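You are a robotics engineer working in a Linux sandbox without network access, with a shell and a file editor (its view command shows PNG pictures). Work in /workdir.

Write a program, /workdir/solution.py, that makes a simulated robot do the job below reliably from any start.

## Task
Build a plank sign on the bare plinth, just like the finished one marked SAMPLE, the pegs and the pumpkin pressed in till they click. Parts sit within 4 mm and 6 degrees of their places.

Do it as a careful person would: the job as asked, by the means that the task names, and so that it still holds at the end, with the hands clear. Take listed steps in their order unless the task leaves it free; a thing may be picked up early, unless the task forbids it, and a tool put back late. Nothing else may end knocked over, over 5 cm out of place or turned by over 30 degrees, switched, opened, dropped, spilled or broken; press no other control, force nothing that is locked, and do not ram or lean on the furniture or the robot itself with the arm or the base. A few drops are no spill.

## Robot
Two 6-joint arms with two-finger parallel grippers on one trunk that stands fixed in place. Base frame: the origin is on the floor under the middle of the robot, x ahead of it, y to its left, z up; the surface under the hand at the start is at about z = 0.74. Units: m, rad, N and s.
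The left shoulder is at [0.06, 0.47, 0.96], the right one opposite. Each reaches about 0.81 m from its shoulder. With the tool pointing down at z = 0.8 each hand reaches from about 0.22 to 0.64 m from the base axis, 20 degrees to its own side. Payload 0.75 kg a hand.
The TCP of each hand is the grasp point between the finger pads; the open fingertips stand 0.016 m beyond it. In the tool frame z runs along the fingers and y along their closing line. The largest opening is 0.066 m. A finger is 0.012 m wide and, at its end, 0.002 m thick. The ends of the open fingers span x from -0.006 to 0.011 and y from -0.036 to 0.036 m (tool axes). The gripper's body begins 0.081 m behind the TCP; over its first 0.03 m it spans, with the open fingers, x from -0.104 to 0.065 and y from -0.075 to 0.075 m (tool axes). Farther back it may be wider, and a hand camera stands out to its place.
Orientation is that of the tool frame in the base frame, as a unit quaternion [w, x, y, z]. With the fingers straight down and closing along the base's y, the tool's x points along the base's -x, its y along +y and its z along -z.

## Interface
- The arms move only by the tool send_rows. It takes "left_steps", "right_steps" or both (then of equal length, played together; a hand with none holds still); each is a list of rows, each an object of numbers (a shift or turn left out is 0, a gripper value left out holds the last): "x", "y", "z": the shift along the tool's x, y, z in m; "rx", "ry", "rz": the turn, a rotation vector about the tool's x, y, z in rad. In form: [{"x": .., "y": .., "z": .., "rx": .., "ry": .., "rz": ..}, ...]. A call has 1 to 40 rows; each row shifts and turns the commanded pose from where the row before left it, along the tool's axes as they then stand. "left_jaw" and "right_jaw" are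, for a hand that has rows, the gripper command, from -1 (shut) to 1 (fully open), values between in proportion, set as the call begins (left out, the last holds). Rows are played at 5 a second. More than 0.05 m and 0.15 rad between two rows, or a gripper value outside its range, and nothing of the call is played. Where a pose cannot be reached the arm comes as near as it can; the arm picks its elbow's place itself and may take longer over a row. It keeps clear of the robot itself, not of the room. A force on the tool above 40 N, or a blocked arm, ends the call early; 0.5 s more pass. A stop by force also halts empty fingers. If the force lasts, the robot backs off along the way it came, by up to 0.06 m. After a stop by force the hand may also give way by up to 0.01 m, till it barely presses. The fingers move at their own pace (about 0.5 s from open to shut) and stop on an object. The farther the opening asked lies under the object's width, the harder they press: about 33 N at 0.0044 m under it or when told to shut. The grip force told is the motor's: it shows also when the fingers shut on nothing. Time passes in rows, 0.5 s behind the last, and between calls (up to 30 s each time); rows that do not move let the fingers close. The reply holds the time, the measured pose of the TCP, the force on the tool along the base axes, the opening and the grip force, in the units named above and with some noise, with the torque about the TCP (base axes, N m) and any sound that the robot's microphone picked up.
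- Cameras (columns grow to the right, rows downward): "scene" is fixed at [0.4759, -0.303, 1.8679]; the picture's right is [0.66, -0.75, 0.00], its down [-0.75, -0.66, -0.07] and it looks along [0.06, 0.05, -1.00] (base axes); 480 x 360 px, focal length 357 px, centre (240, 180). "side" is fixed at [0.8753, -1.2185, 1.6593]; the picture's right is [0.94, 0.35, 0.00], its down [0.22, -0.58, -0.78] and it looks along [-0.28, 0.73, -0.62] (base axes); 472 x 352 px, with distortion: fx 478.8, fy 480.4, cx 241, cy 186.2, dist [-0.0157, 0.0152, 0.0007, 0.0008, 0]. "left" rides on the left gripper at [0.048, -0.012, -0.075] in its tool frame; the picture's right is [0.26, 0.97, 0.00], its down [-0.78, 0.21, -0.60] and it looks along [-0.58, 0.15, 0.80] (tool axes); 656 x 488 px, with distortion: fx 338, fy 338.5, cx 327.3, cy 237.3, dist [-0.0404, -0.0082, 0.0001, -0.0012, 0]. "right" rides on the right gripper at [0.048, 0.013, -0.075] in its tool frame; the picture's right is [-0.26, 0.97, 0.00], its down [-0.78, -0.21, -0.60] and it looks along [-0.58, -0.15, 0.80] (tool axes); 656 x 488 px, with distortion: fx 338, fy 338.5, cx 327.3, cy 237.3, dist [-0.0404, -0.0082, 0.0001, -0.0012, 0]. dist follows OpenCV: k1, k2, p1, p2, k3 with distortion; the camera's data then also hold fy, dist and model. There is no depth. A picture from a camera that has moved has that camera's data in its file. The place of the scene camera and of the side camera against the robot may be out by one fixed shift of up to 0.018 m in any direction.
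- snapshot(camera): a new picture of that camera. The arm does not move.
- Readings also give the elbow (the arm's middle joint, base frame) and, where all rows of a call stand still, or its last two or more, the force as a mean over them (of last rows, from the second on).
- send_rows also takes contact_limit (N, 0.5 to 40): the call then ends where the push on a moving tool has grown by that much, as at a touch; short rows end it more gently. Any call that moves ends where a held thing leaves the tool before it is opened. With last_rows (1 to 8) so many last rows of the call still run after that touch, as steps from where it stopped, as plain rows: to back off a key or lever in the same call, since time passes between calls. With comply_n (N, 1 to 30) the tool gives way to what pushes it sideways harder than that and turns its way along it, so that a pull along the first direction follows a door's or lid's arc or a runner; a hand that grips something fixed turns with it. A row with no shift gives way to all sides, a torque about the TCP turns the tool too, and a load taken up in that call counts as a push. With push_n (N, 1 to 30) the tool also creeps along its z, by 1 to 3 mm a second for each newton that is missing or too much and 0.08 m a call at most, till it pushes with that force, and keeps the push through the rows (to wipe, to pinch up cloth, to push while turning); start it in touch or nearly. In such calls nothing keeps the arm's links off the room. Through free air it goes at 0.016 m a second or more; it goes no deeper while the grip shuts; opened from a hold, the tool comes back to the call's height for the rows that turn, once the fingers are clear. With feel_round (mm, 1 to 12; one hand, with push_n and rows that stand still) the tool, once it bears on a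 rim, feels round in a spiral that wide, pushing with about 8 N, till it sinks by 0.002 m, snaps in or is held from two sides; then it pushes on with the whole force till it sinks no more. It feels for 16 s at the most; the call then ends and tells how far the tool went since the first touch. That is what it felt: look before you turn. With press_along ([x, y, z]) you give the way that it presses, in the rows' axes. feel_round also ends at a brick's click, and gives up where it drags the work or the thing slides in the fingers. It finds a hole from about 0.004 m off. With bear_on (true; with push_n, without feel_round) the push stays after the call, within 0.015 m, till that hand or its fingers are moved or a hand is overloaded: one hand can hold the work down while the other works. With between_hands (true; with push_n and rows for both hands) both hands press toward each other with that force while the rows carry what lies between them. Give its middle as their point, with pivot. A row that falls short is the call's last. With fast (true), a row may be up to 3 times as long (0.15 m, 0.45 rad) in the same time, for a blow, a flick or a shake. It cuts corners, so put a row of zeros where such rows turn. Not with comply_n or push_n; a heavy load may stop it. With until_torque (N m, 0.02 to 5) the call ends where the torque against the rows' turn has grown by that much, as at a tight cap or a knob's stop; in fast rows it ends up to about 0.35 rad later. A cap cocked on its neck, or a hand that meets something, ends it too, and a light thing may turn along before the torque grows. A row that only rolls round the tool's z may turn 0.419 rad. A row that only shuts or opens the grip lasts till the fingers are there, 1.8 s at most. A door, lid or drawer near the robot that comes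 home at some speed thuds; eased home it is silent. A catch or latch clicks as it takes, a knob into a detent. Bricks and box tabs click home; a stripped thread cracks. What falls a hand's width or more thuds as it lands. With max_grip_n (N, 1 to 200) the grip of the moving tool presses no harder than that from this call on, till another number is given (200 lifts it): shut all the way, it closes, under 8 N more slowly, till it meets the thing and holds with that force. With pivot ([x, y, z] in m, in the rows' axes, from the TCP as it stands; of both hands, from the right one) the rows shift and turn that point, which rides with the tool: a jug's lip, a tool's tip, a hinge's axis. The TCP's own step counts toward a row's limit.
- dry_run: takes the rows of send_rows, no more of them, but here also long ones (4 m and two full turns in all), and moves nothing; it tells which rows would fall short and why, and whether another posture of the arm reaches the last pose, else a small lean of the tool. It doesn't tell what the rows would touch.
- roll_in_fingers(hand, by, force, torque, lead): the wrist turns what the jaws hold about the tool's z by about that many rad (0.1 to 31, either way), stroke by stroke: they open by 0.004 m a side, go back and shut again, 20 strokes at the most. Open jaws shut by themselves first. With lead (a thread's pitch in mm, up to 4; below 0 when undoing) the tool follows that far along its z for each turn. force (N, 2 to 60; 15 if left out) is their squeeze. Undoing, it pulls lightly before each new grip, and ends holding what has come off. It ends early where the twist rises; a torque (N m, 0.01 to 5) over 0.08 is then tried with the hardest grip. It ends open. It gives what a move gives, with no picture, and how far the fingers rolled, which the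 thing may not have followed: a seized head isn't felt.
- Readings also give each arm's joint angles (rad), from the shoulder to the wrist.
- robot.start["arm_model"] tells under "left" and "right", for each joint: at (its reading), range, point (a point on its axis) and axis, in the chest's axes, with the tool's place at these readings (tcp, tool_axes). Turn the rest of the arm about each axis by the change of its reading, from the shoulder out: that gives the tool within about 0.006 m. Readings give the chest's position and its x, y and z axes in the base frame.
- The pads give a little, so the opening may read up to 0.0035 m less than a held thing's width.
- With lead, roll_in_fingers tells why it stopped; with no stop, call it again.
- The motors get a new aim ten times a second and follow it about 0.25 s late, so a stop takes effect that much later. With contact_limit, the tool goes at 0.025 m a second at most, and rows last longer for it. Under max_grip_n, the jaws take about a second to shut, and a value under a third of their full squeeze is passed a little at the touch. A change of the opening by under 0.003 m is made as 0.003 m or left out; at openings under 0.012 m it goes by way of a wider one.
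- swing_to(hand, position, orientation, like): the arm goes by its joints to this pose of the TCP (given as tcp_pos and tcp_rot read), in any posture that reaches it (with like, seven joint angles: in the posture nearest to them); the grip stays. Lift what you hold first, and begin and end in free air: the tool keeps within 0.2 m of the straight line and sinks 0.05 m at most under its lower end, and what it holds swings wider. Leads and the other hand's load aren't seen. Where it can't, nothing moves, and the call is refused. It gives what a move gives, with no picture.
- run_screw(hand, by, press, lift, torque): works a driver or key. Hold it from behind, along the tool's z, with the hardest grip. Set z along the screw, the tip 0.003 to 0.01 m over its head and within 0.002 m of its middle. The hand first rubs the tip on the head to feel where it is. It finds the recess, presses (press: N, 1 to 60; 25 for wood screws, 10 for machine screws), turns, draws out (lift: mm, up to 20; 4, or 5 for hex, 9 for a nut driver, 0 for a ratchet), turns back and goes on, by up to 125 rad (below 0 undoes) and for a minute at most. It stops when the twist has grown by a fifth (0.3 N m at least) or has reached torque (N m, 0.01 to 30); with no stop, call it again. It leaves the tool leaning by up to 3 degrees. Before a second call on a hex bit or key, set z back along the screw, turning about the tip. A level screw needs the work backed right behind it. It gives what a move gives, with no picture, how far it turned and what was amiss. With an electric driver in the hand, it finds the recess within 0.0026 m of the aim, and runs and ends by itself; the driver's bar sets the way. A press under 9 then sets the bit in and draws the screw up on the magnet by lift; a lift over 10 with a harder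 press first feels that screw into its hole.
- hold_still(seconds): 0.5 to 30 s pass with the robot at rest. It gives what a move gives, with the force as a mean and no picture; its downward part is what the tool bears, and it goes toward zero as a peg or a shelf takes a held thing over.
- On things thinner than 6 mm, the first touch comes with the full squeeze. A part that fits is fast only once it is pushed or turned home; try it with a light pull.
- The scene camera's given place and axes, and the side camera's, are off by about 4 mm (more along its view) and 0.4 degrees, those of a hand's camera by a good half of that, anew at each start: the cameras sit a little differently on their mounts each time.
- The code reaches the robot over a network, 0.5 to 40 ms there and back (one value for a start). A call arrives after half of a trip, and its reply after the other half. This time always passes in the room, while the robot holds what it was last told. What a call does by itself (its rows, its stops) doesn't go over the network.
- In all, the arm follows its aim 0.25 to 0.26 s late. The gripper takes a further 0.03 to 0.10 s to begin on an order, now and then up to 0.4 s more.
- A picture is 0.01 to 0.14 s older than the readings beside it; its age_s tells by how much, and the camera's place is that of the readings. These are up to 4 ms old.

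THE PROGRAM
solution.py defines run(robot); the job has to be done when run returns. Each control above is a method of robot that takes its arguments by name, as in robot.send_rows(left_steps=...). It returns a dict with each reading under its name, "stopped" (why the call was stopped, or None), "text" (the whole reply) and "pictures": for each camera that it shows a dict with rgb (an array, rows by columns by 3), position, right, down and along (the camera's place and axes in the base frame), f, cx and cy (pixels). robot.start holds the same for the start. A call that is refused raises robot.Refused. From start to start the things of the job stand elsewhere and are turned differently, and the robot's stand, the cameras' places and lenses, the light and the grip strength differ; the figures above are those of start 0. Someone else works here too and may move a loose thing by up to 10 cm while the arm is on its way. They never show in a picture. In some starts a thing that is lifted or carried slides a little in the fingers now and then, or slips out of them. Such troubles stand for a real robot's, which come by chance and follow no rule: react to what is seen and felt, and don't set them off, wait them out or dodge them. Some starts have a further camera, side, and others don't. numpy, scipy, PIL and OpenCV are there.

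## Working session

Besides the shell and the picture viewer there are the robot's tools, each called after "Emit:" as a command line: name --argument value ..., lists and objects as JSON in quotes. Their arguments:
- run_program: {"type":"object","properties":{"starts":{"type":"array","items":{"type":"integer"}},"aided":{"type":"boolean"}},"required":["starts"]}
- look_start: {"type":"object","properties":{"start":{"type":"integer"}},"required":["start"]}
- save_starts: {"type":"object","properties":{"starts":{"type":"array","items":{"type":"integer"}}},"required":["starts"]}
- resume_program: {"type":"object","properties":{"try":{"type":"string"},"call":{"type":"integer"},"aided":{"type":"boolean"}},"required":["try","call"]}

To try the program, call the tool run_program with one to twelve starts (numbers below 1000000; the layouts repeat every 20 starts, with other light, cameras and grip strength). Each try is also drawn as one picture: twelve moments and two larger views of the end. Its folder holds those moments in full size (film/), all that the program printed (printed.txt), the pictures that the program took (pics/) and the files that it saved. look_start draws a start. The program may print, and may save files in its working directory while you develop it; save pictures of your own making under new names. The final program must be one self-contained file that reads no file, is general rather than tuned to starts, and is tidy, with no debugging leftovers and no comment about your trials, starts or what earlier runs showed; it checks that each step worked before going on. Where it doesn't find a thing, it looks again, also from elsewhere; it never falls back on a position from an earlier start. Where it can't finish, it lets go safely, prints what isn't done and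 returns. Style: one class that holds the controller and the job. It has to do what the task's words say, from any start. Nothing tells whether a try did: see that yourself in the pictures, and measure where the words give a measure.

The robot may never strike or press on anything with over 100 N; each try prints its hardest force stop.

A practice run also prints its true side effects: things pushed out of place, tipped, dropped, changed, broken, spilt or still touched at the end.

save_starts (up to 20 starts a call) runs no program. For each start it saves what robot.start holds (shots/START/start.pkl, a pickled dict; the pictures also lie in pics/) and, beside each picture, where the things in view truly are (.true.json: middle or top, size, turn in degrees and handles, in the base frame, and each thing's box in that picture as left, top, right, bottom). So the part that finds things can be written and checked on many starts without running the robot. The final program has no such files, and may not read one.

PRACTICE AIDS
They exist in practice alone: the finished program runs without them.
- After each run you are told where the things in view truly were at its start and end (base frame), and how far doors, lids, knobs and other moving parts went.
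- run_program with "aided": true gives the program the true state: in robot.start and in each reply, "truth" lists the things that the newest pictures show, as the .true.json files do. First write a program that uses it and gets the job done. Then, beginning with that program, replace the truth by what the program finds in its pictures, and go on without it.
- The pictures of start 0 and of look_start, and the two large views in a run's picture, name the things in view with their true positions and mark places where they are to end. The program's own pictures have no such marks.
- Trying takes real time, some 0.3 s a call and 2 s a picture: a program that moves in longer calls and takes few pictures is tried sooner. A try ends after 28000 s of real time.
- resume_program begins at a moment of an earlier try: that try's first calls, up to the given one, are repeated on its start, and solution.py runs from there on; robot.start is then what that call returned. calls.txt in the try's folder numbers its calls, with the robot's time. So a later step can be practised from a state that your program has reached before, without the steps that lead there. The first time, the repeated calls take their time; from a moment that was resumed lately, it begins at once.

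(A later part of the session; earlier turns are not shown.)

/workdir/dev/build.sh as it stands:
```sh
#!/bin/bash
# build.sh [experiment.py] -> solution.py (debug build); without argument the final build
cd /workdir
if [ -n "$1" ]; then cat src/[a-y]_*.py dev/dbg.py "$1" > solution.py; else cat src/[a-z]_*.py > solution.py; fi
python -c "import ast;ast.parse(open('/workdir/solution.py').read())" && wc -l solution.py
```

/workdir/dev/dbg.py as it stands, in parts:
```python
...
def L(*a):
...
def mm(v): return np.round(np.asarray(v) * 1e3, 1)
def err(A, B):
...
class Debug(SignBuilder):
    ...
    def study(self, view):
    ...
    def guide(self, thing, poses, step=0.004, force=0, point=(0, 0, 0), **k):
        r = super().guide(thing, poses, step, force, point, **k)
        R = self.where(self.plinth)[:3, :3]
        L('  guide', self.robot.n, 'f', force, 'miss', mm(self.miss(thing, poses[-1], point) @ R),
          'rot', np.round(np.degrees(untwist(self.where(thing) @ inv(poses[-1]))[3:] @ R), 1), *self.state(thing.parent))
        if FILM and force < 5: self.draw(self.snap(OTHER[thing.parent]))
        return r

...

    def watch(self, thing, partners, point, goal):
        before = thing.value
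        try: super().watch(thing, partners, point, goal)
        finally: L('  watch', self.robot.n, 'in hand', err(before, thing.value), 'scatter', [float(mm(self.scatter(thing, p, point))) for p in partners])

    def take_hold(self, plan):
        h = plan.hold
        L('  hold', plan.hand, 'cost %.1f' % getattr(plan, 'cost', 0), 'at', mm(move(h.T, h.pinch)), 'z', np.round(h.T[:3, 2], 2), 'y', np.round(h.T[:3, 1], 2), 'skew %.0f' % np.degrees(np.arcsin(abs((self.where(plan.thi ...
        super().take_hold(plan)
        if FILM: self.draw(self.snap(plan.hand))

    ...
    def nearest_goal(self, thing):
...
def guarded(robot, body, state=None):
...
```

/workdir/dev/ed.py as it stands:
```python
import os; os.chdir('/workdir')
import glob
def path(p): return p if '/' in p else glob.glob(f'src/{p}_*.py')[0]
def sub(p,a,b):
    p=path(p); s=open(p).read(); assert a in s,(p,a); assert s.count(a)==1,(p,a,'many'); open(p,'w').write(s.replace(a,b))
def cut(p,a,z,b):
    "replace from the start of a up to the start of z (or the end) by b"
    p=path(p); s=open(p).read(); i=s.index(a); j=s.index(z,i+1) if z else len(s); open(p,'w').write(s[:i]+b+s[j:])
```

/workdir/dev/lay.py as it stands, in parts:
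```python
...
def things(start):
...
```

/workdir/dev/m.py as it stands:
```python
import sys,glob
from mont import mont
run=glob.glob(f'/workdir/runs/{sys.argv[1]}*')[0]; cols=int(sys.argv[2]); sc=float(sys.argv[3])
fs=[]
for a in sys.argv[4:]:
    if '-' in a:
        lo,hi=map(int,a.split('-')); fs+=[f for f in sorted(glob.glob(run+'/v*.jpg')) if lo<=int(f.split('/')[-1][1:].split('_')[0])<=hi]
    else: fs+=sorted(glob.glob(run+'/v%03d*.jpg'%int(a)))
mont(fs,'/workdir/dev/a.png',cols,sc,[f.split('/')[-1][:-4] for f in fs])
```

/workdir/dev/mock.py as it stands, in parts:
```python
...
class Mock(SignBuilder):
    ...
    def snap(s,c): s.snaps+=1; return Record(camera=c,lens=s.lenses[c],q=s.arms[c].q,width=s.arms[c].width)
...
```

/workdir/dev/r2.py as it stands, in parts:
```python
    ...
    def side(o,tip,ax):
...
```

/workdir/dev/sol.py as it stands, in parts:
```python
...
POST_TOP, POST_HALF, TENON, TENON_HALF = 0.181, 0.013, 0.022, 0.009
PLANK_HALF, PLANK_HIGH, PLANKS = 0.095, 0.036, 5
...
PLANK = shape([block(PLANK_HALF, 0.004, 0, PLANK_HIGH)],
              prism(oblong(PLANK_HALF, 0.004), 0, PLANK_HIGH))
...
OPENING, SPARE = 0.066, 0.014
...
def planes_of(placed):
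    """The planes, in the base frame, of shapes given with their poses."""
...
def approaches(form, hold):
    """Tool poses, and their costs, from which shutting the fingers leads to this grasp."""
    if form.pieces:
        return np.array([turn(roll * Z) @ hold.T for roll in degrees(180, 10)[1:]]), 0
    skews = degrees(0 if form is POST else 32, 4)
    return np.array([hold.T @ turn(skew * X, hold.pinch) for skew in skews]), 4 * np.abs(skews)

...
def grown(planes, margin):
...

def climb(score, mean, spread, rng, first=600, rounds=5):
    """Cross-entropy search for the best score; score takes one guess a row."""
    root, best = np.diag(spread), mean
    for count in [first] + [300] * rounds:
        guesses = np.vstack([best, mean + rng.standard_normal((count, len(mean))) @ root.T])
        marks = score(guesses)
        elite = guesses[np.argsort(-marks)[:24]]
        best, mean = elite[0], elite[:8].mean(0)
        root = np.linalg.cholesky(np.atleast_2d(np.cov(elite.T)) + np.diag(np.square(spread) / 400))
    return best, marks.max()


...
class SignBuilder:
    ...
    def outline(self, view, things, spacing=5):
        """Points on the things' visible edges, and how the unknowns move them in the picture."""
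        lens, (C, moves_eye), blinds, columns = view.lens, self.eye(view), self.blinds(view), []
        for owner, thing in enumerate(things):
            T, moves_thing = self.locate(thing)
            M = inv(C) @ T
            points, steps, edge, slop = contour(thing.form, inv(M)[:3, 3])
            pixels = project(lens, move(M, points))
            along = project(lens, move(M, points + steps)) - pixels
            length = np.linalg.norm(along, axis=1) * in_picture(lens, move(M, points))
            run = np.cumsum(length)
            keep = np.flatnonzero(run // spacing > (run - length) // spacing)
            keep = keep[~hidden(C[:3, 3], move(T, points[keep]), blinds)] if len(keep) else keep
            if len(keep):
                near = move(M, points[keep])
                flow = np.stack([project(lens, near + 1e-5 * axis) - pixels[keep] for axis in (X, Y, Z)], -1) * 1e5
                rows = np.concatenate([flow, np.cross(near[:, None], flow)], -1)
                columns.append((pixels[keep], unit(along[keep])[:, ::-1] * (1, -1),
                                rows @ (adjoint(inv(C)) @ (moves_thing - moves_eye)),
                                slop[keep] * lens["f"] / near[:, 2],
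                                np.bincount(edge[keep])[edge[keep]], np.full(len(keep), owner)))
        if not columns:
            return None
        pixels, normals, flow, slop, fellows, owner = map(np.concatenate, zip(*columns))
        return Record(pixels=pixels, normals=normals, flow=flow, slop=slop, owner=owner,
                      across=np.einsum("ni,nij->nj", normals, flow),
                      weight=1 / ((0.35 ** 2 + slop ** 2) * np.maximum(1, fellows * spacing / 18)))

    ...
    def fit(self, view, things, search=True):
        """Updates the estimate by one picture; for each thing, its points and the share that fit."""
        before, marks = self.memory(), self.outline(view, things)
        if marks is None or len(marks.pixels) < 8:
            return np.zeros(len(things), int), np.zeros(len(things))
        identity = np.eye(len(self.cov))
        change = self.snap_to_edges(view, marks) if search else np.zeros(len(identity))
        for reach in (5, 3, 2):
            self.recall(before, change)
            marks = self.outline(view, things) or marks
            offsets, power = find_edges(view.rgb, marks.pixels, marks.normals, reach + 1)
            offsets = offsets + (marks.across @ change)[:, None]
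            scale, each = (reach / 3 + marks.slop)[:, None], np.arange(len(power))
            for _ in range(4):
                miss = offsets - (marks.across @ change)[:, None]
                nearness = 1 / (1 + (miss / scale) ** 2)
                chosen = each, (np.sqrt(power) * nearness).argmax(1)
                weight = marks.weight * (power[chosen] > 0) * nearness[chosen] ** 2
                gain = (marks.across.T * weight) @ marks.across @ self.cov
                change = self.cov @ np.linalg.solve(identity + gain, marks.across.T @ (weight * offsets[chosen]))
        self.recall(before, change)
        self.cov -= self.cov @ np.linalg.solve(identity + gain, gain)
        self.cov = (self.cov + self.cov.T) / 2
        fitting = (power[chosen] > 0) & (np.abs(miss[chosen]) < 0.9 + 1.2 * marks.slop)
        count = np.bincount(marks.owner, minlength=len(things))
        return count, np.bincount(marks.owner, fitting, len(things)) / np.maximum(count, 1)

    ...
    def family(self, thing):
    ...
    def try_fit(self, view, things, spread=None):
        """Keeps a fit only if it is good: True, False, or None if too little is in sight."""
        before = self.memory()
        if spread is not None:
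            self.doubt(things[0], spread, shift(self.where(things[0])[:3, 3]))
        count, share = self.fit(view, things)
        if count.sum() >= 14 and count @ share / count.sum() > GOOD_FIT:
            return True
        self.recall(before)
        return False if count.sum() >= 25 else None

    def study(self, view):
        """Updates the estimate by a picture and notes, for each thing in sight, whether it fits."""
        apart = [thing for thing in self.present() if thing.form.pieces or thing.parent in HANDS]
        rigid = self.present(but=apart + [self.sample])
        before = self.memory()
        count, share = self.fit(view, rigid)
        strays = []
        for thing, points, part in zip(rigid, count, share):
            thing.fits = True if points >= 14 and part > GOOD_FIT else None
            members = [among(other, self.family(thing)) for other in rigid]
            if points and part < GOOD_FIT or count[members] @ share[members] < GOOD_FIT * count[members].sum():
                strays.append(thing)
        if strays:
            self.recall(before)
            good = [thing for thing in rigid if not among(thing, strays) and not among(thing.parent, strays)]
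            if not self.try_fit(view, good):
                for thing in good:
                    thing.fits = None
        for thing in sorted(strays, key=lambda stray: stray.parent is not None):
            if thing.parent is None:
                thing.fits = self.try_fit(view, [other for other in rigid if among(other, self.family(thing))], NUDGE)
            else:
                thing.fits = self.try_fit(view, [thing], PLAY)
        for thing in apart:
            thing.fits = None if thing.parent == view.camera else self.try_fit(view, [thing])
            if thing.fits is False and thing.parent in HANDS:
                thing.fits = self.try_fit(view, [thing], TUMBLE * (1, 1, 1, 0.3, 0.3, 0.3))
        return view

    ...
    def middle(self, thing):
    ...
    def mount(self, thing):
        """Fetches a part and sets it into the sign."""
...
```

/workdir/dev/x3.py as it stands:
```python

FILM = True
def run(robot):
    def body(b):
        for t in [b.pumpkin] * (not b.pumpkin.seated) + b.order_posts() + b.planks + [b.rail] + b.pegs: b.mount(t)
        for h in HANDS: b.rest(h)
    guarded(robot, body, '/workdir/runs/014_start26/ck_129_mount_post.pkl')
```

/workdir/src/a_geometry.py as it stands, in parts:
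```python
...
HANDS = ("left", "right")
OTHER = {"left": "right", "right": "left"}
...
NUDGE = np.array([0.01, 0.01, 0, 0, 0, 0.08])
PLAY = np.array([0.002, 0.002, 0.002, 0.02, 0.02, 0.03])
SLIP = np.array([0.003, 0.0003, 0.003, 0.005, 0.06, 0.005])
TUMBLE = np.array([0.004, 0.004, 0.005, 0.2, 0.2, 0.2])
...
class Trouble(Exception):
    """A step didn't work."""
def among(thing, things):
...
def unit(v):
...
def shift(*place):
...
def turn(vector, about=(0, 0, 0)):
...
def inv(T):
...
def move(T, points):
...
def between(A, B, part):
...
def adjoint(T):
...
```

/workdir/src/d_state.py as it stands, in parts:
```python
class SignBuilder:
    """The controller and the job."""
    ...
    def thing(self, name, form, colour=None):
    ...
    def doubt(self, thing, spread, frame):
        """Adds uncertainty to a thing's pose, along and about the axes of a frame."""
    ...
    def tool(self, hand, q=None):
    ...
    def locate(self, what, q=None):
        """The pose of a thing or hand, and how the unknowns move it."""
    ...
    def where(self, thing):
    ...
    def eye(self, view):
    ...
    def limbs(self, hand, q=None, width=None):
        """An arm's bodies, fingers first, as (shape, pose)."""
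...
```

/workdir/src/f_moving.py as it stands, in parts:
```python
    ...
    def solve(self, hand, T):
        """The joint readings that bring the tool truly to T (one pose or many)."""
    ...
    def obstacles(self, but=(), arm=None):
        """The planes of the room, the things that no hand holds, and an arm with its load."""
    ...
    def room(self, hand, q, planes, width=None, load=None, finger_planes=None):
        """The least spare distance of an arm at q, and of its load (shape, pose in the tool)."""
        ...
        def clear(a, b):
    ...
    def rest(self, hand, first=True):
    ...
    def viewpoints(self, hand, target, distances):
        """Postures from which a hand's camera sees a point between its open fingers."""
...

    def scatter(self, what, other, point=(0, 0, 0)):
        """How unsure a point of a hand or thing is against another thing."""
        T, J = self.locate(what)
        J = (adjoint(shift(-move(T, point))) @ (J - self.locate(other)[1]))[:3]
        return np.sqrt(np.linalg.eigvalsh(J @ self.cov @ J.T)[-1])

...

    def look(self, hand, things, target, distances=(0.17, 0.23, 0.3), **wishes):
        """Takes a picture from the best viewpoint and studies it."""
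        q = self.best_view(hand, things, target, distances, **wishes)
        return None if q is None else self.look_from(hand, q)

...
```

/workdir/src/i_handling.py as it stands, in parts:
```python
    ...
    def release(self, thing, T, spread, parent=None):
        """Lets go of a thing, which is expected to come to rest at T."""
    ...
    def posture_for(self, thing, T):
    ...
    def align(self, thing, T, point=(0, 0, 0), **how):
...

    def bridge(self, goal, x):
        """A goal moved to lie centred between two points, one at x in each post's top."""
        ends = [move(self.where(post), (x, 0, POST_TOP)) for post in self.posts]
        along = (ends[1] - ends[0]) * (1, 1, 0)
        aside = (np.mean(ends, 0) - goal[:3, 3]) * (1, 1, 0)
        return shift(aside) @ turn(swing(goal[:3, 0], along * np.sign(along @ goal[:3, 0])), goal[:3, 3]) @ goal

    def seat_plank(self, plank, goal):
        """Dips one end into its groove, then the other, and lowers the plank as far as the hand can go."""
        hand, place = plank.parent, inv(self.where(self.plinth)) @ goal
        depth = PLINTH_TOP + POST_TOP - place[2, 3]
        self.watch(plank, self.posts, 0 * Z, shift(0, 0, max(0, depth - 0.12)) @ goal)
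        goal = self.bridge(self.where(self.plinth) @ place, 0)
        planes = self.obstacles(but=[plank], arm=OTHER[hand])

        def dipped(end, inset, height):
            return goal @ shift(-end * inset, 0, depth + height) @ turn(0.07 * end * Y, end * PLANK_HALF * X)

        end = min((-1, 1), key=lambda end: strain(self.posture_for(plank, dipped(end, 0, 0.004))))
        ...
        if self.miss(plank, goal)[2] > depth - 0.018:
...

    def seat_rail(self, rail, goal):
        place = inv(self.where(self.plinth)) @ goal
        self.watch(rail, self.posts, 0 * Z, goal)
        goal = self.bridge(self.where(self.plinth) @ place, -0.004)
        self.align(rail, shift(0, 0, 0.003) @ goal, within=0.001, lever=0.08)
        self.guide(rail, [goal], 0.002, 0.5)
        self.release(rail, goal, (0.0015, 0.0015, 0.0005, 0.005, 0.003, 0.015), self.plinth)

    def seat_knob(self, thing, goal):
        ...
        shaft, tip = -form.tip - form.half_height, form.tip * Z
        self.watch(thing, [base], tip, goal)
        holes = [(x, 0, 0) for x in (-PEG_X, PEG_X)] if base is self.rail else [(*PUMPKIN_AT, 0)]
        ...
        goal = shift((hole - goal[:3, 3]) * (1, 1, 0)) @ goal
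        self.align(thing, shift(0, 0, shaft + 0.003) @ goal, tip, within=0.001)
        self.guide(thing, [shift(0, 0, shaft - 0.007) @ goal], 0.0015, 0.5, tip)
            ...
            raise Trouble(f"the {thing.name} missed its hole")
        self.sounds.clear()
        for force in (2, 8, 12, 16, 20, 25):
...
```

```bash
cd /workdir/dev
python - <<'E'
from ed import *
sub('c','''def climb(score''','''def weighed(marks, weight):
    """What each point of an outline tells of the unknowns, less what a slight swelling of a thing would explain."""
    told, swelling = marks.across.T * weight, marks.swell.T * weight
    return told - told @ marks.swell / (1 + np.diag(swelling @ marks.swell)) @ swelling


def climb(score''')
sub('e','''        return Record(pixels=pixels, normals=normals, flow=flow, slop=slop, owner=owner,
''','''        owned = np.eye(len(things))[owner]
        outward = ((pixels - owned @ (owned.T @ pixels / np.maximum(owned.sum(0), 1)[:, None])) * normals).sum(1)
        return Record(pixels=pixels, normals=normals, flow=flow, slop=slop, owner=owner,
                      swell=0.4 * np.sign(outward)[:, None] * owned,
''')
sub('e','''                weight = marks.weight * (power[chosen] > 0) * nearness[chosen] ** 2
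                gain = (marks.across.T * weight) @ marks.across @ self.cov
                change = self.cov @ np.linalg.solve(identity + gain, marks.across.T @ (weight * offsets[chosen]))
''','''                told = weighed(marks, marks.weight * (power[chosen] > 0) * nearness[chosen] ** 2)
                gain = told @ marks.across @ self.cov
                change = self.cov @ np.linalg.solve(identity + gain, told @ offsets[chosen])
''')
cut('f','    def scatter(','    def look(','''    def drift(self, what, other, point=(0, 0, 0)):
        """How the unknowns move a point of a hand or thing against another thing."""
        T, J = self.locate(what)
        return (adjoint(shift(-move(T, point))) @ (J - self.locate(other)[1]))[:3]

    def scatter(self, drift):
        """How unsure such a point is."""
        return np.sqrt(np.linalg.eigvalsh(drift @ self.cov @ drift.T)[-1])

    def best_view(self, hand, things, target, distances, avoid=(), unlike=None, facing=None, drift=None):
        """The posture whose picture would tell most about these things, or about one drift; or None.

        It keeps off the postures that the other arm is about to take and off the
        line of sight of an earlier view, and may have to face a given side.
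        """
        arm, other = self.arms[hand], OTHER[hand]
        planes = self.obstacles(arm=other if self.arms[other].held else None)
        planes = np.vstack([planes] + [grown(planes_of(self.limbs(other, q, OPENING)), 0.012) for q in avoid])
        postures, options = self.viewpoints(hand, target, distances), []
        margin = 0.018 + min(0.04, 2 * self.scatter(self.drift(hand, self.plinth)))
        for q in [arm.q] + list(postures[self.rng.permutation(len(postures))]):
            view = Record(camera=hand, lens=self.lenses[hand], q=q, width=OPENING)
            sight = unit(target - self.eye(view)[0][:3, 3])
            if unlike is not None and sight @ unit(target - self.eye(unlike)[0][:3, 3]) > 0.85:
                continue
            if facing is not None and sight @ facing > -0.45 or self.room(hand, q, planes, OPENING) < margin:
                continue
            marks = self.outline(view, things, spacing=10)
            if marks is not None:
                gain = np.eye(len(self.cov)) + weighed(marks, marks.weight) @ marks.across @ self.cov
                worth = np.linalg.slogdet(gain)[1] + 2 * np.log(len(marks.pixels))
                if drift is not None:
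                    worth = worth / 4 - 4 * np.log(np.trace(drift @ self.cov @ np.linalg.solve(gain, drift.T)))
                options.append((worth - 0.7 * np.abs(q - arm.q).max() - 0.5 * (q is not arm.q), q))
            if len(options) >= 50:
                break
        return max(options, key=lambda option: option[0], default=(0, None))[1]

''')
cut('i','    def watch(','    def bridge(','''    def watch(self, thing, partners, points, goal, within):
        """Measures points of a held part against the things they go into, with the other hand's camera."""
        hand, view, seen = thing.parent, None, False
        self.doubt(thing, SLIP, self.tool(hand))
        start = self.where(thing)
        avoid = [self.posture_for(thing, T) for T in (start, between(start, goal, 0.5), goal)]

        def drift():
            return np.vstack([self.drift(thing, partner, point)[:2] for partner, point in zip(partners, points)])

        for _ in range(3):
            view = self.look(OTHER[hand], [thing] + partners, move(start, np.mean(points, 0)),
                             avoid=avoid, unlike=view, drift=drift()) or view
            seen = seen or bool(view and thing.fits)
            if seen and self.scatter(drift()) < within:
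                break
        if not seen:
            raise Trouble(f"the {thing.name} can't be made out in the hand")

    def tap_in(self, thing, base, goal, point, depth, force):
        """Taps a point of a part on its hole till it sinks in, each time nearer to where the hole is seen.

        If that doesn't find the hole, the taps spread round it. Returns the goal where it went in.
        """
        hand, aim, place = thing.parent, np.zeros(3), inv(self.where(base)) @ goal
        self.align(thing, shift(0, 0, depth + 0.008) @ goal, point, within=0.0015, tries=2)
        for count in range(14):
            top = shift(aim + depth * Z) @ goal
            self.guide(thing, [shift(0, 0, 0.005) @ top, top], 0.002, tremble=0)
            self.guide(thing, [top], 0.002, force, point, tremble=0)
            if 0.0015 < depth - self.miss(thing, goal, point)[2] < 0.004:
                self.guide(thing, [shift(0, 0, -0.002) @ self.where(thing)], 0.002, force, point, tremble=4)
            self.doubt(thing, SLIP / 5, self.tool(hand))
            self.doubt(base, NUDGE / 20, self.where(base))
            self.study(self.snap(OTHER[hand]))
            goal = self.where(base) @ place
            miss = self.miss(thing, goal, point)
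            if miss[2] < depth - 0.004:
                return shift(miss * (0.7, 0.7, 0)) @ goal
            spread = 0.0009 * np.sqrt(max(0, count - 1)) * np.array([np.cos(2.4 * count), np.sin(2.4 * count), 0])
            aim = np.clip(aim - 0.4 * (miss - spread) * (1, 1, 0), -0.005, 0.005)
        self.guide(thing, [shift(0, 0, depth + 0.012) @ goal])
        raise Trouble(f"the {thing.name} doesn't find its hole")

    def seat_post(self, post, goal):
        place = inv(self.where(self.plinth)) @ goal
        self.watch(post, [self.plinth], [-TENON * Z], goal, 0.0006)
        goal = self.tap_in(post, self.plinth, self.where(self.plinth) @ place, -TENON * Z, TENON, 3.5)
        self.guide(post, [goal], 0.004, 2, -TENON * Z, tremble=4)
        self.guide(post, [goal], tremble=0)
        self.release(post, self.where(self.plinth) @ place, (0.0004, 0.0004, 0.002, 0.01, 0.01, 0.02), self.plinth)

''')
sub('i','self.watch(plank, self.posts, 0 * Z, shift(0, 0, max(0, depth - 0.12)) @ goal)','self.watch(plank, self.posts, [-PLANK_HALF * X, PLANK_HALF * X], shift(0, 0, max(0, depth - 0.12)) @ goal, 0.0012)')
sub('i','self.watch(rail, self.posts, 0 * Z, goal)','self.watch(rail, self.posts, [move(inv(goal), self.middle(post)) * X for post in self.posts], goal, 0.0009)')
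sub('i','self.watch(thing, [base], tip, goal)','self.watch(thing, [base], [tip], goal, 0.0007)')
cut('./dev/dbg.py','    def watch(','    def take_hold','''    def watch(self, thing, partners, points, goal, within):
        before = thing.value
        try: super().watch(thing, partners, points, goal, within)
        finally: L('  watch', self.robot.n, 'in hand', err(before, thing.value), 'scatter', [float(mm(self.scatter(self.drift(thing, p, x)[:2]))) for p, x in zip(partners, points)])

''')
E
grep -n "scatter" ../src/*.py mock.py
cat > x4.py <<'E'

def run(robot):
    def body(b):
        post=[t for t in b.posts if t.parent in HANDS][0]; h=post.parent; a=b.arms[h]; rng=np.random.default_rng(1)
        place=inv(b.where(b.plinth))@b.nearest_goal(post); G=SignBuilder.guide; out=[]; tip=-TENON*Z
        for n in range(8):
            goal=b.where(b.plinth)@place
            b.align(post,shift(*rng.normal(0,.003,2),TENON+.012)@goal,tip,within=.0015,tries=1)
            b.doubt(b.plinth,NUDGE/4,b.where(b.plinth)); n0=b.robot.n
            b.watch(post,[b.plinth],[tip],goal,.0006); n1=b.robot.n
            g=b.tap_in(post,b.plinth,b.where(b.plinth)@place,tip,TENON,3.5)
            out.append('%d watch %d tap %d eye %s miss %s'%(n,n1-n0,b.robot.n-n1,mm(b.eye(Record(camera='left',q=None))[0][:3,3]-goal[:3,3]).round(),mm(b.miss(post,b.where(b.plinth)@place,tip))))
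            G(b,post,[shift(0,0,.03-b.miss(post,goal)[2])@b.where(post)],.005,tremble=2)
            open('out.txt','w').write('\n'.join(out).replace('  ',' ').replace('[ ','['))
    guarded(robot, body,'/workdir/runs/025_start26/ck_153_end.pkl')
E
./build.sh dev/x4.py
```

```text
../src/f_moving.py:210:    def scatter(self, drift):
../src/f_moving.py:224:        margin = 0.018 + min(0.04, 2 * self.scatter(self.drift(hand, self.plinth)))
../src/i_handling.py:124:            if seen and self.scatter(drift()) < within:
2063 solution.py
```

Emit:
resume_program --try "025_start26" --call 153 --aided true

```text
start 26: the program ran to its end; ended at 642 s after 110 calls; force stops 0; side effects: ps post is still touched; picture: runs/032_start26/film.png
truly, at the start (base frame, m): bare sign plinth middle [0.58, -0.11, 0.753], turned 60.0 degrees; grooved post middle [0.485, -0.361, 0.856], turned -179.0 degrees; grooved post middle [0.487, -0.451, 0.856], turned -89.0 degrees; green plank middle [0.502, 0.213, 0.764], turned -86.0 degrees; orange plank middle [0.606, 0.219, 0.764], turned -86.0 degrees; white plank middle [0.398, 0.206, 0.764], turned -86.0 degrees; red plank middle [0.554, 0.216, 0.764], turned -86.0 degrees; yellow plank middle [0.45, 0.209, 0.764], turned -86.0 degrees; sign cap rail middle [0.32, -0.057, 0.748], turned -123.0 degrees; cream pumpkin peg middle [0.327, -0.254, 0.754], turned 148.0 degrees; cream pumpkin peg middle [0.653, -0.416, 0.754], turned -168.0 degrees; orange wooden pumpkin middle [0.329, -0.537, 0.762], turned -127.0 degrees; post and peg rack middle [0.436, -0.407, 0.758], turned -89.0 degrees; plank rack middle [0.502, 0.213, 0.746], turned -86.0 degrees
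truly, at the end (base frame, m): bare sign plinth middle [0.287, 0.024, 0.753], turned 87.0 degrees; grooved post middle [0.485, -0.361, 0.856], turned -179.0 degrees; grooved post middle [0.27, 0.124, 0.873], turned -93.0 degrees; green plank middle [0.502, 0.213, 0.764], turned -86.0 degrees; orange plank middle [0.606, 0.219, 0.764], turned -86.0 degrees; white plank middle [0.398, 0.206, 0.764], turned -86.0 degrees; red plank middle [0.554, 0.216, 0.764], turned -86.0 degrees; yellow plank middle [0.45, 0.209, 0.764], turned -86.0 degrees; sign cap rail middle [0.511, -0.652, 0.748], turned -180.0 degrees; cream pumpkin peg middle [0.327, -0.254, 0.754], turned 148.0 degrees; cream pumpkin peg middle [0.653, -0.416, 0.754], turned -168.0 degrees; orange wooden pumpkin middle [0.318, 0.108, 0.777], turned -104.0 degrees; plank rack middle [0.502, 0.213, 0.746], turned -86.0 degrees
calls 263 sim 642 real 370 cpu 60
```

```bash
cd /workdir && cat runs/032*/out.txt | sed 's/  */ /g'; echo; grep watch runs/032*/log.txt; tail -3 runs/032*/log.txt
```

```text
0 watch 4 tap 4 eye [-175. 101. 233.] miss [-1.1 0.1 12.8]
1 watch 3 tap 10 eye [165. 117. 234.] miss [1. 1. 14.1]
2 watch 2 tap 4 eye [87. 185. 233.] miss [-0.1 1.1 14.2]
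3 watch 1 tap 10 eye [86. 186. 234.] miss [-1.3 -2.3 14.5]
4 watch 1 tap 8 eye [87. 186. 235.] miss [-0.8 -0.7 7.7]
5 watch 2 tap 20 eye [85. 185. 233.] miss [1. 3. 16.1]
6 watch 5 tap 4 eye [-179. 101. 240.] miss [-0.7 -0.2 15.2]
7 watch 3 tap 13 eye [85. 185. 231.] miss [0.5 2. 14.4]
  watch 158 in hand [ 0.6  0.5 -2.4] mm [0.2 0.3 0.1] deg scatter [0.2]
  watch 167 in hand [-1.2  1.4  1.5] mm [0.5 0.4 0.1] deg scatter [0.4]
  watch 181 in hand [-0.9 -0.3 -1. ] mm [-0.2 -0.3 -0.1] deg scatter [0.5]
  watch 188 in hand [-1.7 -1.1 -0.2] mm [-0.4  0.4 -0.1] deg scatter [0.4]
  watch 201 in hand [-4.8  0.9  1.7] mm [ 0.4  2.1 -0.1] deg scatter [0.4]
  watch 213 in hand [-2.8  0.4  1.4] mm [-0.   0.6 -0.1] deg scatter [0.4]
  watch 240 in hand [ 3.  -0.9 -3.2] mm [-0.2 -0.4  0.2] deg scatter [0.2]
  watch 249 in hand [-2.1  0.3  2. ] mm [-0.1  0.3 -0.1] deg scatter [0.5]
  guide 260 f 0 miss [ 1.5 -0.1  0.7] rot [-0.  -0.1  0. ] F [ 5 12  1] lead [ 0 -4 10  0 -3  0] w 24.9
  guide 261 f 3.500 miss [-0.6  0.9 -7.8] rot [0.2 0.5 0. ] F [ 2  8 -1] lead [-1 -1  7 -2  5  0] w 24.9
  see 262 left d 0.1mm 0.0deg ok: 6 bad: []
```

```bash
cd /workdir/dev && python - <<'E'
from ed import *
cut('i','        self.align(thing, shift(0, 0, shaft + 0.003) @ goal, tip','        self.sounds.clear()','''        goal = self.tap_in(thing, base, goal, tip, shaft, 2.5)
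''')
sub('i','self.guide(rail, [goal], 0.002, 0.5)','self.guide(rail, [goal], 0.002, tremble=0)\n        self.guide(rail, [goal], 0.002, 1, tremble=0)')
sub('./dev/dbg.py','if FILM and force < 5:','if FILM and force < 5 and thing.name in ("plank", "rail"):')
E
./build.sh dev/x3.py
```

```text
2052 solution.py
```

Emit:
resume_program --try "014_start26" --call 129 --aided true

```text
start 26: the program ran to its end; ended at 733 s after 154 calls; force stops 0; side effects: none; picture: runs/033_start26/film.png
truly, at the start (base frame, m): bare sign plinth middle [0.58, -0.11, 0.753], turned 60.0 degrees; grooved post middle [0.485, -0.361, 0.856], turned -179.0 degrees; grooved post middle [0.487, -0.451, 0.856], turned -89.0 degrees; green plank middle [0.502, 0.213, 0.764], turned -86.0 degrees; orange plank middle [0.606, 0.219, 0.764], turned -86.0 degrees; white plank middle [0.398, 0.206, 0.764], turned -86.0 degrees; red plank middle [0.554, 0.216, 0.764], turned -86.0 degrees; yellow plank middle [0.45, 0.209, 0.764], turned -86.0 degrees; sign cap rail middle [0.32, -0.057, 0.748], turned -123.0 degrees; cream pumpkin peg middle [0.327, -0.254, 0.754], turned 148.0 degrees; cream pumpkin peg middle [0.653, -0.416, 0.754], turned -168.0 degrees; orange wooden pumpkin middle [0.329, -0.537, 0.762], turned -127.0 degrees; post and peg rack middle [0.436, -0.407, 0.758], turned -89.0 degrees; plank rack middle [0.502, 0.213, 0.746], turned -86.0 degrees
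truly, at the end (base frame, m): bare sign plinth middle [0.287, 0.025, 0.753], turned 86.0 degrees; grooved post middle [0.258, -0.074, 0.846], turned 86.0 degrees; grooved post middle [0.272, 0.126, 0.846], turned -94.0 degrees; green plank middle [0.265, 0.026, 0.784], turned 86.0 degrees; orange plank middle [0.266, 0.026, 0.82], turned 86.0 degrees; white plank middle [0.265, 0.025, 0.856], turned 86.0 degrees; red plank middle [0.265, 0.026, 0.892], turned 86.0 degrees; yellow plank middle [0.454, 0.209, 0.763], turned -86.0 degrees; sign cap rail middle [0.511, -0.652, 0.748], turned -180.0 degrees; cream pumpkin peg middle [0.327, -0.254, 0.754], turned 148.0 degrees; cream pumpkin peg middle [0.653, -0.416, 0.754], turned -168.0 degrees; orange wooden pumpkin middle [0.318, 0.108, 0.777], turned -104.0 degrees; plank rack middle [0.511, 0.213, 0.746], turned -86.0 degrees
<run_path>.Trouble: the plank has shifted
calls 283 sim 733 real 497 cpu 53
```

```bash
cd /workdir && grep -v "  see.*bad: \[\]" runs/033*/log.txt | sed 's/  */ /g' | cut -c1-150 | head -150
```

```text
> mount post @129 t=0
> pick @129 t=0
 hold right cost 0.8 at [ 0. 0. 125.] z [-0.5 0. -0.87] y [ 0. -1. 0.] skew 0
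 settle 136 tries 1 left 2.2
 settle 137 tries 1 left 1.2
 shut 138 w 24.9 grip 33.100
 watch 143 in hand [-3.1 0. 0.1] mm [ 0. -0.7 -0.1] deg scatter [0.4]
 settle 145 tries 2 left 1.5
 guide 146 f 0 miss [-0.3 0.4 2.3] rot [ 0.1 -0.1 -0. ] F [ -6 -12 -4] lead [ 1 5 -2 -2 -2 0] w 24.9
 guide 147 f 3.500 miss [-1.7 0.3 -4.3] rot [0. 0.4 0.1] F [ 0 0 -2] lead [ 0 8 2 -1 4 2] w 24.9
 guide 149 f 2 miss [-0.2 -0.9 1.3] rot [-0. 0.2 -0.2] F [-3 -3 -1] lead [ 0 5 13 6 -8 -10] w 24.9
 guide 150 f 0 miss [ 0.6 -0.4 1.3] rot [ 0. -0. -0.1] F [ 0 -3 -4] lead [ 0 -1 6 1 -4 -4] w 24.9
> release post plinth @150 t=390
 est post True [-0.2 0.1 0.8] mm [ 0.2 -0. 0.1] deg
 true grooved post [100. 22. 106.] -180 0
> mount post @153 t=395
> pick @153 t=395
 hold right cost 0.8 at [ 0. 0. 85.] z [ 0. -0.71 -0.71] y [1. 0. 0.] skew 0
 settle 159 tries 1 left 1.7
 settle 160 tries 1 left 0.5
 shut 161 w 24.9 grip 33.400
 watch 167 in hand [ 0.8 -3.4 -2.5] mm [-1.3 -0.3 -0.1] deg scatter [0.3]
 settle 169 tries 2 left 1.9
 guide 170 f 0 miss [0.7 0.4 0.7] rot [ 0.1 -0.2 -0. ] F [-1 -3 -3] lead [ 0 2 0 -2 2 0] w 24.9
 guide 171 f 3.500 miss [-0.4 0.4 -2. ] rot [ 0. 0. -0.2] F [0 1 0] lead [-1 4 3 5 -3 -6] w 24.9
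 guide 172 f 3.500 miss [ 0.4 -0.1 -0.9] rot [ 0. -0.2 -0.1] F [ 0 -6 -1] lead [ 1 7 2 6 1 -6] w 24.9
 guide 174 f 2 miss [ 0.8 -0.4 0.7] rot [-0. -0.2 0.1] F [1 5 2] lead [ 1 7 0 6 2 -3] w 24.9
 guide 175 f 0 miss [ 0.6 -0.4 0.9] rot [-0.1 -0.1 0. ] F [ 1 -1 -2] lead [0 2 0 1 0 0] w 24.9
> release post plinth @175 t=445
 est post True [ 0.3 -0.4 0.7] mm [-0.1 -0. 0.2] deg
 true grooved post [-100. 22. 106.] 0 0
> mount plank @178 t=449
> pick @178 t=449
 hold left cost 0.4 at [ 0. 0. 26.] z [ 0. 0. -1.] y [ 0. -1. 0.] skew 0
 settle 184 tries 1 left 1.0
 settle 185 tries 1 left 0.5
 shut 186 w 6.7 grip 32.600
 watch 196 in hand [0.8 0.1 1. ] mm [ 0.2 -0.3 -0.1] deg scatter [0.2, 0.3]
 settle 198 tries 2 left 0.6
 guide 199 f 0 miss [-1.1 0.1 -0.6] rot [-0.1 0.1 -0.1] F [ 4 -9 2] lead [ 2 -1 0 -1 4 0] w 6.7
 guide 201 f 0 miss [-0.6 0. -0.8] rot [ 0. -0. -0.2] F [-1 0 -1] lead [ 1 -3 2 0 0 -3] w 6.7
> release plank plinth @202 t=519
 est plank True [ 0.2 -0.5 -0.3] mm [0. 0.1 0. ] deg
 true green plank [-0. 22. 44.] 0 0
> mount plank @205 t=522
> pick @205 t=522
 hold left cost 1.9 at [ 0. 0. 26.] z [ 0. 0. -1.] y [ 0. -1. 0.] skew 12
 settle 211 tries 1 left 1.7
 settle 212 tries 1 left 0.7
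 shut 213 w 6.7 grip 32.900
 see 220 right d 0.4mm 0.0deg ok: 7 bad: ['plank rack', 'plank']
 watch 222 in hand [ 1.2 0. -2.1] mm [ 0.2 -0.1 -0.1] deg scatter [0.2, 0.3]
 settle 224 tries 2 left 1.0
 guide 225 f 0 miss [-0.1 -0.9 0.1] rot [-0. -0.1 -0.1] F [ 4 -9 2] lead [-1 -2 5 -1 -3 -3] w 6.7
 guide 227 f 0 miss [-0.9 -0.6 1.2] rot [-0.1 0.2 -0.1] F [ 2 -3 0] lead [ 0 2 2 0 1 -2] w 6.7
> release plank plinth @228 t=595
 est plank True [ 0.1 -0.3 -0.2] mm [ 0. 0.1 -0. ] deg
 true orange plank [-2. 21. 80.] 0 0
> mount plank @231 t=598
> pick @231 t=598
 hold left cost 0.3 at [ 0. 0. 26.] z [ 0. 0. -1.] y [ 0. -1. 0.] skew 0
 settle 237 tries 1 left 1.6
 settle 238 tries 1 left 0.5
 shut 239 w 7.0 grip 32.500
 watch 245 in hand [ 0.2 -0.1 -5. ] mm [-0. -0.1 0.1] deg scatter [1.0, 0.5]
 settle 247 tries 2 left 1.1
 guide 248 f 0 miss [-0.4 -0.5 0.4] rot [-0. 0.1 0.1] F [-1 4 -2] lead [-1 -1 3 0 -1 1] w 6.7
 guide 250 f 0 miss [-1.1 -0.4 0.3] rot [-0.2 0.1 0.1] F [ 1 0 -1] lead [ 1 -1 3 -2 1 4] w 6.7
> release plank plinth @251 t=658
 est plank True [ 0.2 -0.4 -0.2] mm [-0.2 -0.1 -0. ] deg
 true white plank [ -2. 22. 116.] 0 0
> mount plank @254 t=661
> pick @254 t=661
 hold left cost 1.1 at [ 0. 0. 26.] z [ 0. 0. -1.] y [ 0. -1. 0.] skew 3
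 settle 260 tries 1 left 1.8
 settle 261 tries 1 left 1.0
 shut 262 w 6.7 grip 33.000
 watch 267 in hand [-2.1 -0. -0. ] mm [-0. 0.5 0.2] deg scatter [1.0, 0.5]
 settle 269 tries 2 left 1.3
 guide 270 f 0 miss [0.4 0.2 1. ] rot [-0.1 0.1 0. ] F [-2 7 -4] lead [ 0 4 -3 0 1 0] w 6.7
 guide 272 f 0 miss [0.1 0. 1. ] rot [-0. -0. -0.] F [ 0 1 -2] lead [ 0 1 2 0 -3 0] w 6.7
> release plank plinth @273 t=708
 est plank True [ 0.2 -0.4 -0.1] mm [-0.1 -0.1 0. ] deg
 true red plank [ -0. 22. 152.] 0 0
> mount plank @276 t=712
> pick @276 t=712
 hold left cost 0.3 at [ 0. 0. 26.] z [ 0. 0. -1.] y [ 0. -1. 0.] skew 3
 see 279 left d 0.6mm 0.1deg ok: 2 bad: ['plank rack', 'plank']
 see 281 left d 0.3mm 0.1deg ok: 5 bad: ['plank rack', 'plank']
! pick Trouble('the plank has shifted')
mount > mount > f > pick > take_hold > take_hold [' File "solution.py", line 1625, in take_hold', ' raise Trouble(f"the {thing.name} has shifted")', '
```

```bash
cd /workdir && grep "  see" runs/033*/log.txt | sed -n '22,50p' | sed 's/  */ /g' | cut -c1-100; ls runs/033*/ | grep "v2[0-2]\|v27\|v28" | tr '\n' ' '; python dev/m.py 033 3 0.6 208 214 220 263 279 281
```

```text
 see 276 right d 0.1mm 0.0deg ok: 6 bad: []
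 see 279 left d 0.6mm 0.1deg ok: 2 bad: ['plank rack', 'plank']
 see 281 left d 0.3mm 0.1deg ok: 5 bad: ['plank rack', 'plank']
 see 283 left d 0.3mm 0.0deg ok: 4 bad: []
v200_right.jpg v202_right.jpg v205_right.jpg v208_left.jpg v214_left.jpg v220_right.jpg v222_right.jpg v226_right.jpg v228_right.jpg v271_right.jpg v273_right.jpg v276_right.jpg v279_left.jpg v281_left.jpg v283_left.jpg 
```

View /workdir/dev/a.png

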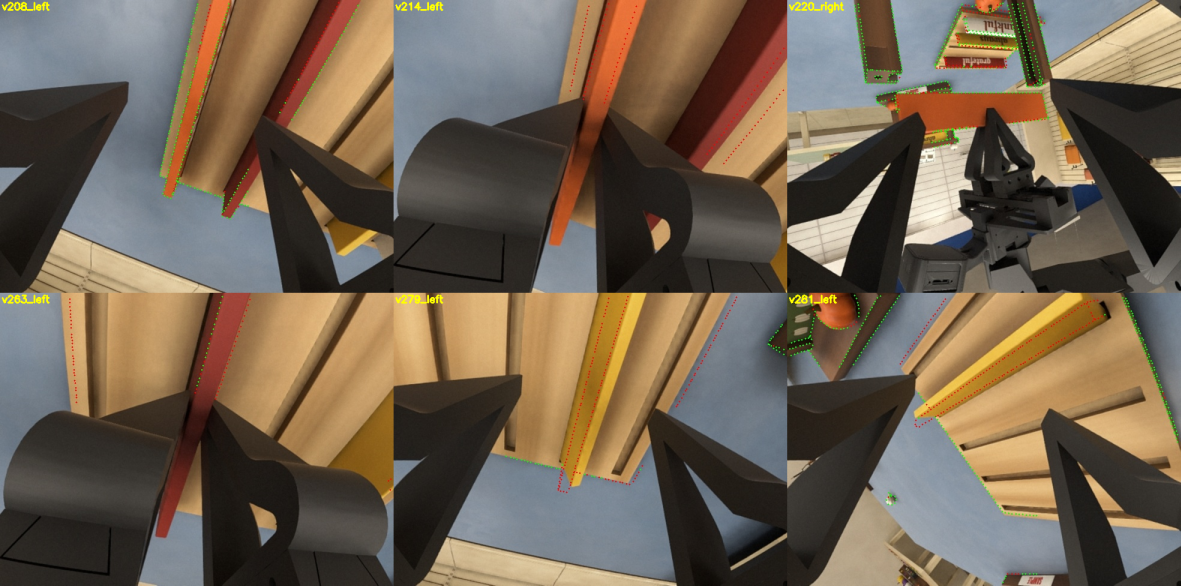

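```bash
cd /workdir/dev && python - <<'E'
from ed import *
sub('a','SLIP = np','LEAN = np.array([0.003, 0.001, 0.0005, 0.18, 0.005, 0.005])\nSLIP = np')
sub('e','''            self.doubt(things[0], spread, shift(self.where(things[0])[:3, 3]))
''','''            T = self.where(things[0])
            self.doubt(things[0], spread, T if things[0].parent else shift(T[:3, 3]))
''')
sub('e','''                thing.fits = self.try_fit(view, [other for other in rigid if among(other, self.family(thing))], NUDGE)
            else:
                thing.fits = self.try_fit(view, [thing], PLAY)
''','''                family = [other for other in rigid if among(other, self.family(thing))]
                thing.fits = self.try_fit(view, family, NUDGE) or self.try_fit(view, [thing], NUDGE)
            elif thing.parent.fits is False:
                thing.fits = False
            else:
                thing.fits = self.try_fit(view, [thing]) or self.try_fit(
                    view, [thing], LEAN if thing.parent is self.plank_rack else PLAY)
''')
sub('b','''    return np.array([hold.T @ turn(skew * X, hold.pinch) for skew in skews]), 4 * np.abs(skews)''','''    leans = np.clip(skews, -0.2, 0.2) * (form is PLANK)
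    return np.array([turn(lean * hold.T[:3, 0]) @ hold.T @ turn((skew - lean) * X, hold.pinch)
                     for skew, lean in zip(skews, leans)]), 4 * np.abs(skews)''')
E
cat > x3.py <<'E'

FILM = True
def run(robot):
    def body(b):
        for t in [b.pumpkin] + b.posts + b.planks + [b.rail] + b.pegs:
            if not t.seated:
                try: b.mount(t)
                except Trouble as e:
                    if 'shifted' not in str(e): raise
                    b.mount(t)
        for h in HANDS: b.rest(h)
    guarded(robot, body, '/workdir/runs/033_start26/ck_276_mount_plank.pkl')
E
./build.sh dev/x3.py
```

```text
2065 solution.py
```

Emit:
resume_program --try "033_start26" --call 276 --aided true

```text
start 26: the program ran to its end; ended at 940 s after 92 calls; force stops 0; side effects: ps peg is still touched; ps peg is still touched; picture: runs/034_start26/film.png
truly, at the start (base frame, m): bare sign plinth middle [0.58, -0.11, 0.753], turned 60.0 degrees; grooved post middle [0.485, -0.361, 0.856], turned -179.0 degrees; grooved post middle [0.487, -0.451, 0.856], turned -89.0 degrees; green plank middle [0.502, 0.213, 0.764], turned -86.0 degrees; orange plank middle [0.606, 0.219, 0.764], turned -86.0 degrees; white plank middle [0.398, 0.206, 0.764], turned -86.0 degrees; red plank middle [0.554, 0.216, 0.764], turned -86.0 degrees; yellow plank middle [0.45, 0.209, 0.764], turned -86.0 degrees; sign cap rail middle [0.32, -0.057, 0.748], turned -123.0 degrees; cream pumpkin peg middle [0.327, -0.254, 0.754], turned 148.0 degrees; cream pumpkin peg middle [0.653, -0.416, 0.754], turned -168.0 degrees; orange wooden pumpkin middle [0.329, -0.537, 0.762], turned -127.0 degrees; post and peg rack middle [0.436, -0.407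, 0.758], turned -89.0 degrees; plank rack middle [0.502, 0.213, 0.746], turned -86.0 degrees
truly, at the end (base frame, m): bare sign plinth middle [0.287, 0.025, 0.753], turned 86.0 degrees; grooved post middle [0.357, -0.087, 0.779], turned 80.0 degrees; grooved post middle [0.27, 0.126, 0.846], turned -95.0 degrees; green plank middle [0.26, 0.026, 0.784], turned 84.0 degrees; orange plank middle [0.257, 0.021, 0.82], turned 83.0 degrees; white plank middle [0.402, 0.204, 0.764], turned -86.0 degrees; red plank middle [0.56, 0.214, 0.764], turned -86.0 degrees; yellow plank middle [0.305, 0.017, 0.798], turned 101.0 degrees; sign cap rail middle [0.282, -0.032, 0.804], turned -92.0 degrees; cream pumpkin peg middle [0.167, -0.104, 0.763], turned -63.0 degrees; cream pumpkin peg middle [0.652, -0.416, 0.808], turned -169.0 degrees; orange wooden pumpkin middle [0.318, 0.108, 0.777], turned -104.0 degrees; post and peg rack middle [0.436, -0.407, 0.758], turned -89.0 degrees
<run_path>.Trouble: the peg can't be set down the way it is held
calls 368 sim 940 real 299 cpu 33
```

```bash
cd /workdir && grep -v "  see.*bad: \[\]" runs/034*/log.txt | sed 's/  */ /g;s/ F \[.*//' | cut -c1-150 | head -100
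```

```text
> mount plank @276 t=0
> pick @276 t=0
 hold left cost 0.3 at [ 0. 0. 26.] z [ 0. 0. -1.] y [ 0. -1. 0.] skew 3
! pick Trouble('the plank has shifted')
> mount plank @279 t=721
> pick @279 t=721
 hold left cost 0.7 at [ 0. 0. 26.] z [-0.17 0. -0.98] y [0. 1. 0.] skew 26
 settle 284 tries 1 left 1.4
 settle 285 tries 1 left 0.5
 shut 286 w 6.7 grip 32.700
 see 292 right d 0.4mm 0.1deg ok: 6 bad: ['plank']
 watch 292 in hand [ 3.1 -0.4 -0.6] mm [-0.2 -0.1 0.1] deg scatter [0.7, 0.7]
 settle 294 tries 2 left 0.8
 guide 295 f 0 miss [-1.1 -0.1 0.6] rot [ 0. 0.2 -0.1]
 guide 297 f 0 miss [-1.3 -0.3 -0.7] rot [-0.1 0.2 0. ]
> release plank plinth @298 t=771
 see 301 right d 0.1mm 0.1deg ok: 7 bad: ['post', 'plank', 'plank']
 est plank False [ 0.2 -0. 0. ] mm [0. 0. 0.] deg
> mount rail @301 t=774
> pick @301 t=774
 hold right cost 0.6 at [0. 0. 0.] z [ 0.26 0. -0.97] y [0. 1. 0.] skew 0
 settle 306 tries 1 left 0.7
 settle 307 tries 1 left 0.5
 shut 308 w 31.0 grip 33.300
 see 314 left d 0.5mm 0.1deg ok: 8 bad: ['post']
 see 316 left d 0.6mm 0.2deg ok: 8 bad: ['post', 'plank', 'plank']
 watch 316 in hand [-0. 0.3 0. ] mm [0. 0.1 0.1] deg scatter [0.4, 0.3]
 settle 319 tries 3 left 0.7
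 guide 320 f 0 miss [-0.1 -0.5 1.3] rot [-0.1 -0.1 0.1]
 guide 322 f 1 miss [ 0.2 -0. 0.2] rot [ 0. -0.1 0.1]
> release rail plinth @323 t=840
 see 326 left d 0.2mm 0.1deg ok: 9 bad: ['rail', 'post', 'plank', 'plank']
 est rail False [0.1 0.2 0. ] mm [-0. 0. -0.] deg
> mount peg @326 t=844
> pick @326 t=844
 hold right cost 0.1 at [0. 0. 0.] z [ 0.77 0. -0.64] y [0. 1. 0.] skew 2
 settle 332 tries 1 left 1.1
 settle 333 tries 1 left 0.4
 shut 334 w 29.0 grip 33.500
 see 338 left d 0.2mm 0.0deg ok: 9 bad: ['rail', 'post', 'plank']
 see 340 left d 0.2mm 0.1deg ok: 6 bad: ['rail', 'post', 'plank', 'plank']
 see 342 left d 0.1mm 0.1deg ok: 7 bad: ['rail', 'post']
 watch 342 in hand [0.4 0.2 0.2] mm [-1.6 -0.7 0.8] deg scatter [2.3]
 settle 344 tries 2 left 1.0
 guide 345 f 0 miss [ 0.4 -0.5 -0.2] rot [-0. 0. -0.1]
 guide 346 f 2.500 miss [-1.9 0.2 -5. ] rot [0.1 0.7 0.2]
 see 347 left d 0.1mm 0.0deg ok: 6 bad: ['rail', 'post']
 guide 348 f 2 miss [ 0. -0.2 -2.3] rot [-0. 0.4 0.2]
 guide 349 f 8 miss [ -2.9 0.2 -11.1] rot [0.2 1.4 0.5]
 guide 350 f 12 miss [ -5.8 1.9 -19.3] rot [0.7 2.7 0.6]
 guide 351 f 16 miss [ -7.2 1.7 -25.6] rot [1. 3.2 0.6]
 guide 352 f 20 miss [ -8. 2.1 -32.1] rot [1.2 4.2 0.7]
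 guide 353 f 25 miss [-12.1 3.6 -39.2] rot [1.5 5.3 1. ]
 guide 354 f 3 miss [-1.4 -0.3 -4.8] rot [ 0.2 0.8 -0.1]
> release peg plinth @354 t=909
 see 357 left d 0.1mm 0.0deg ok: 4 bad: ['rail', 'post', 'plank', 'plank']
 est peg None [-1.1 0.8 -0. ] mm [0. 0. 0.2] deg
> mount peg @357 t=912
> pick @357 t=912
 hold right cost 2.5 at [0. 0. 0.] z [ 0.98 0. -0.17] y [0. 1. 0.] skew 16
 settle 364 tries 1 left 0.6
 settle 365 tries 1 left 1.3
 shut 366 w 29.0 grip 33.200
mount > mount > hover [' File "solution.py", line 1695, in hover', ' raise Trouble(f"the {thing.name} can\'t be set down the way it is held")', "<run_
```

```bash
cd /workdir && ls runs/034*/ | grep "^v" | tr '\n' ' '; python dev/m.py 034 3 0.6 279 292 301 316 326 347
```

```text
v279_left.jpg v281_left.jpg v287_left.jpg v292_right.jpg v296_right.jpg v298_right.jpg v301_right.jpg v304_right.jpg v309_right.jpg v314_left.jpg v316_left.jpg v321_left.jpg v323_left.jpg v326_left.jpg v329_right.jpg v335_right.jpg v338_left.jpg v340_left.jpg v342_left.jpg v347_left.jpg v357_left.jpg v361_right.jpg v367_right.jpg 
```

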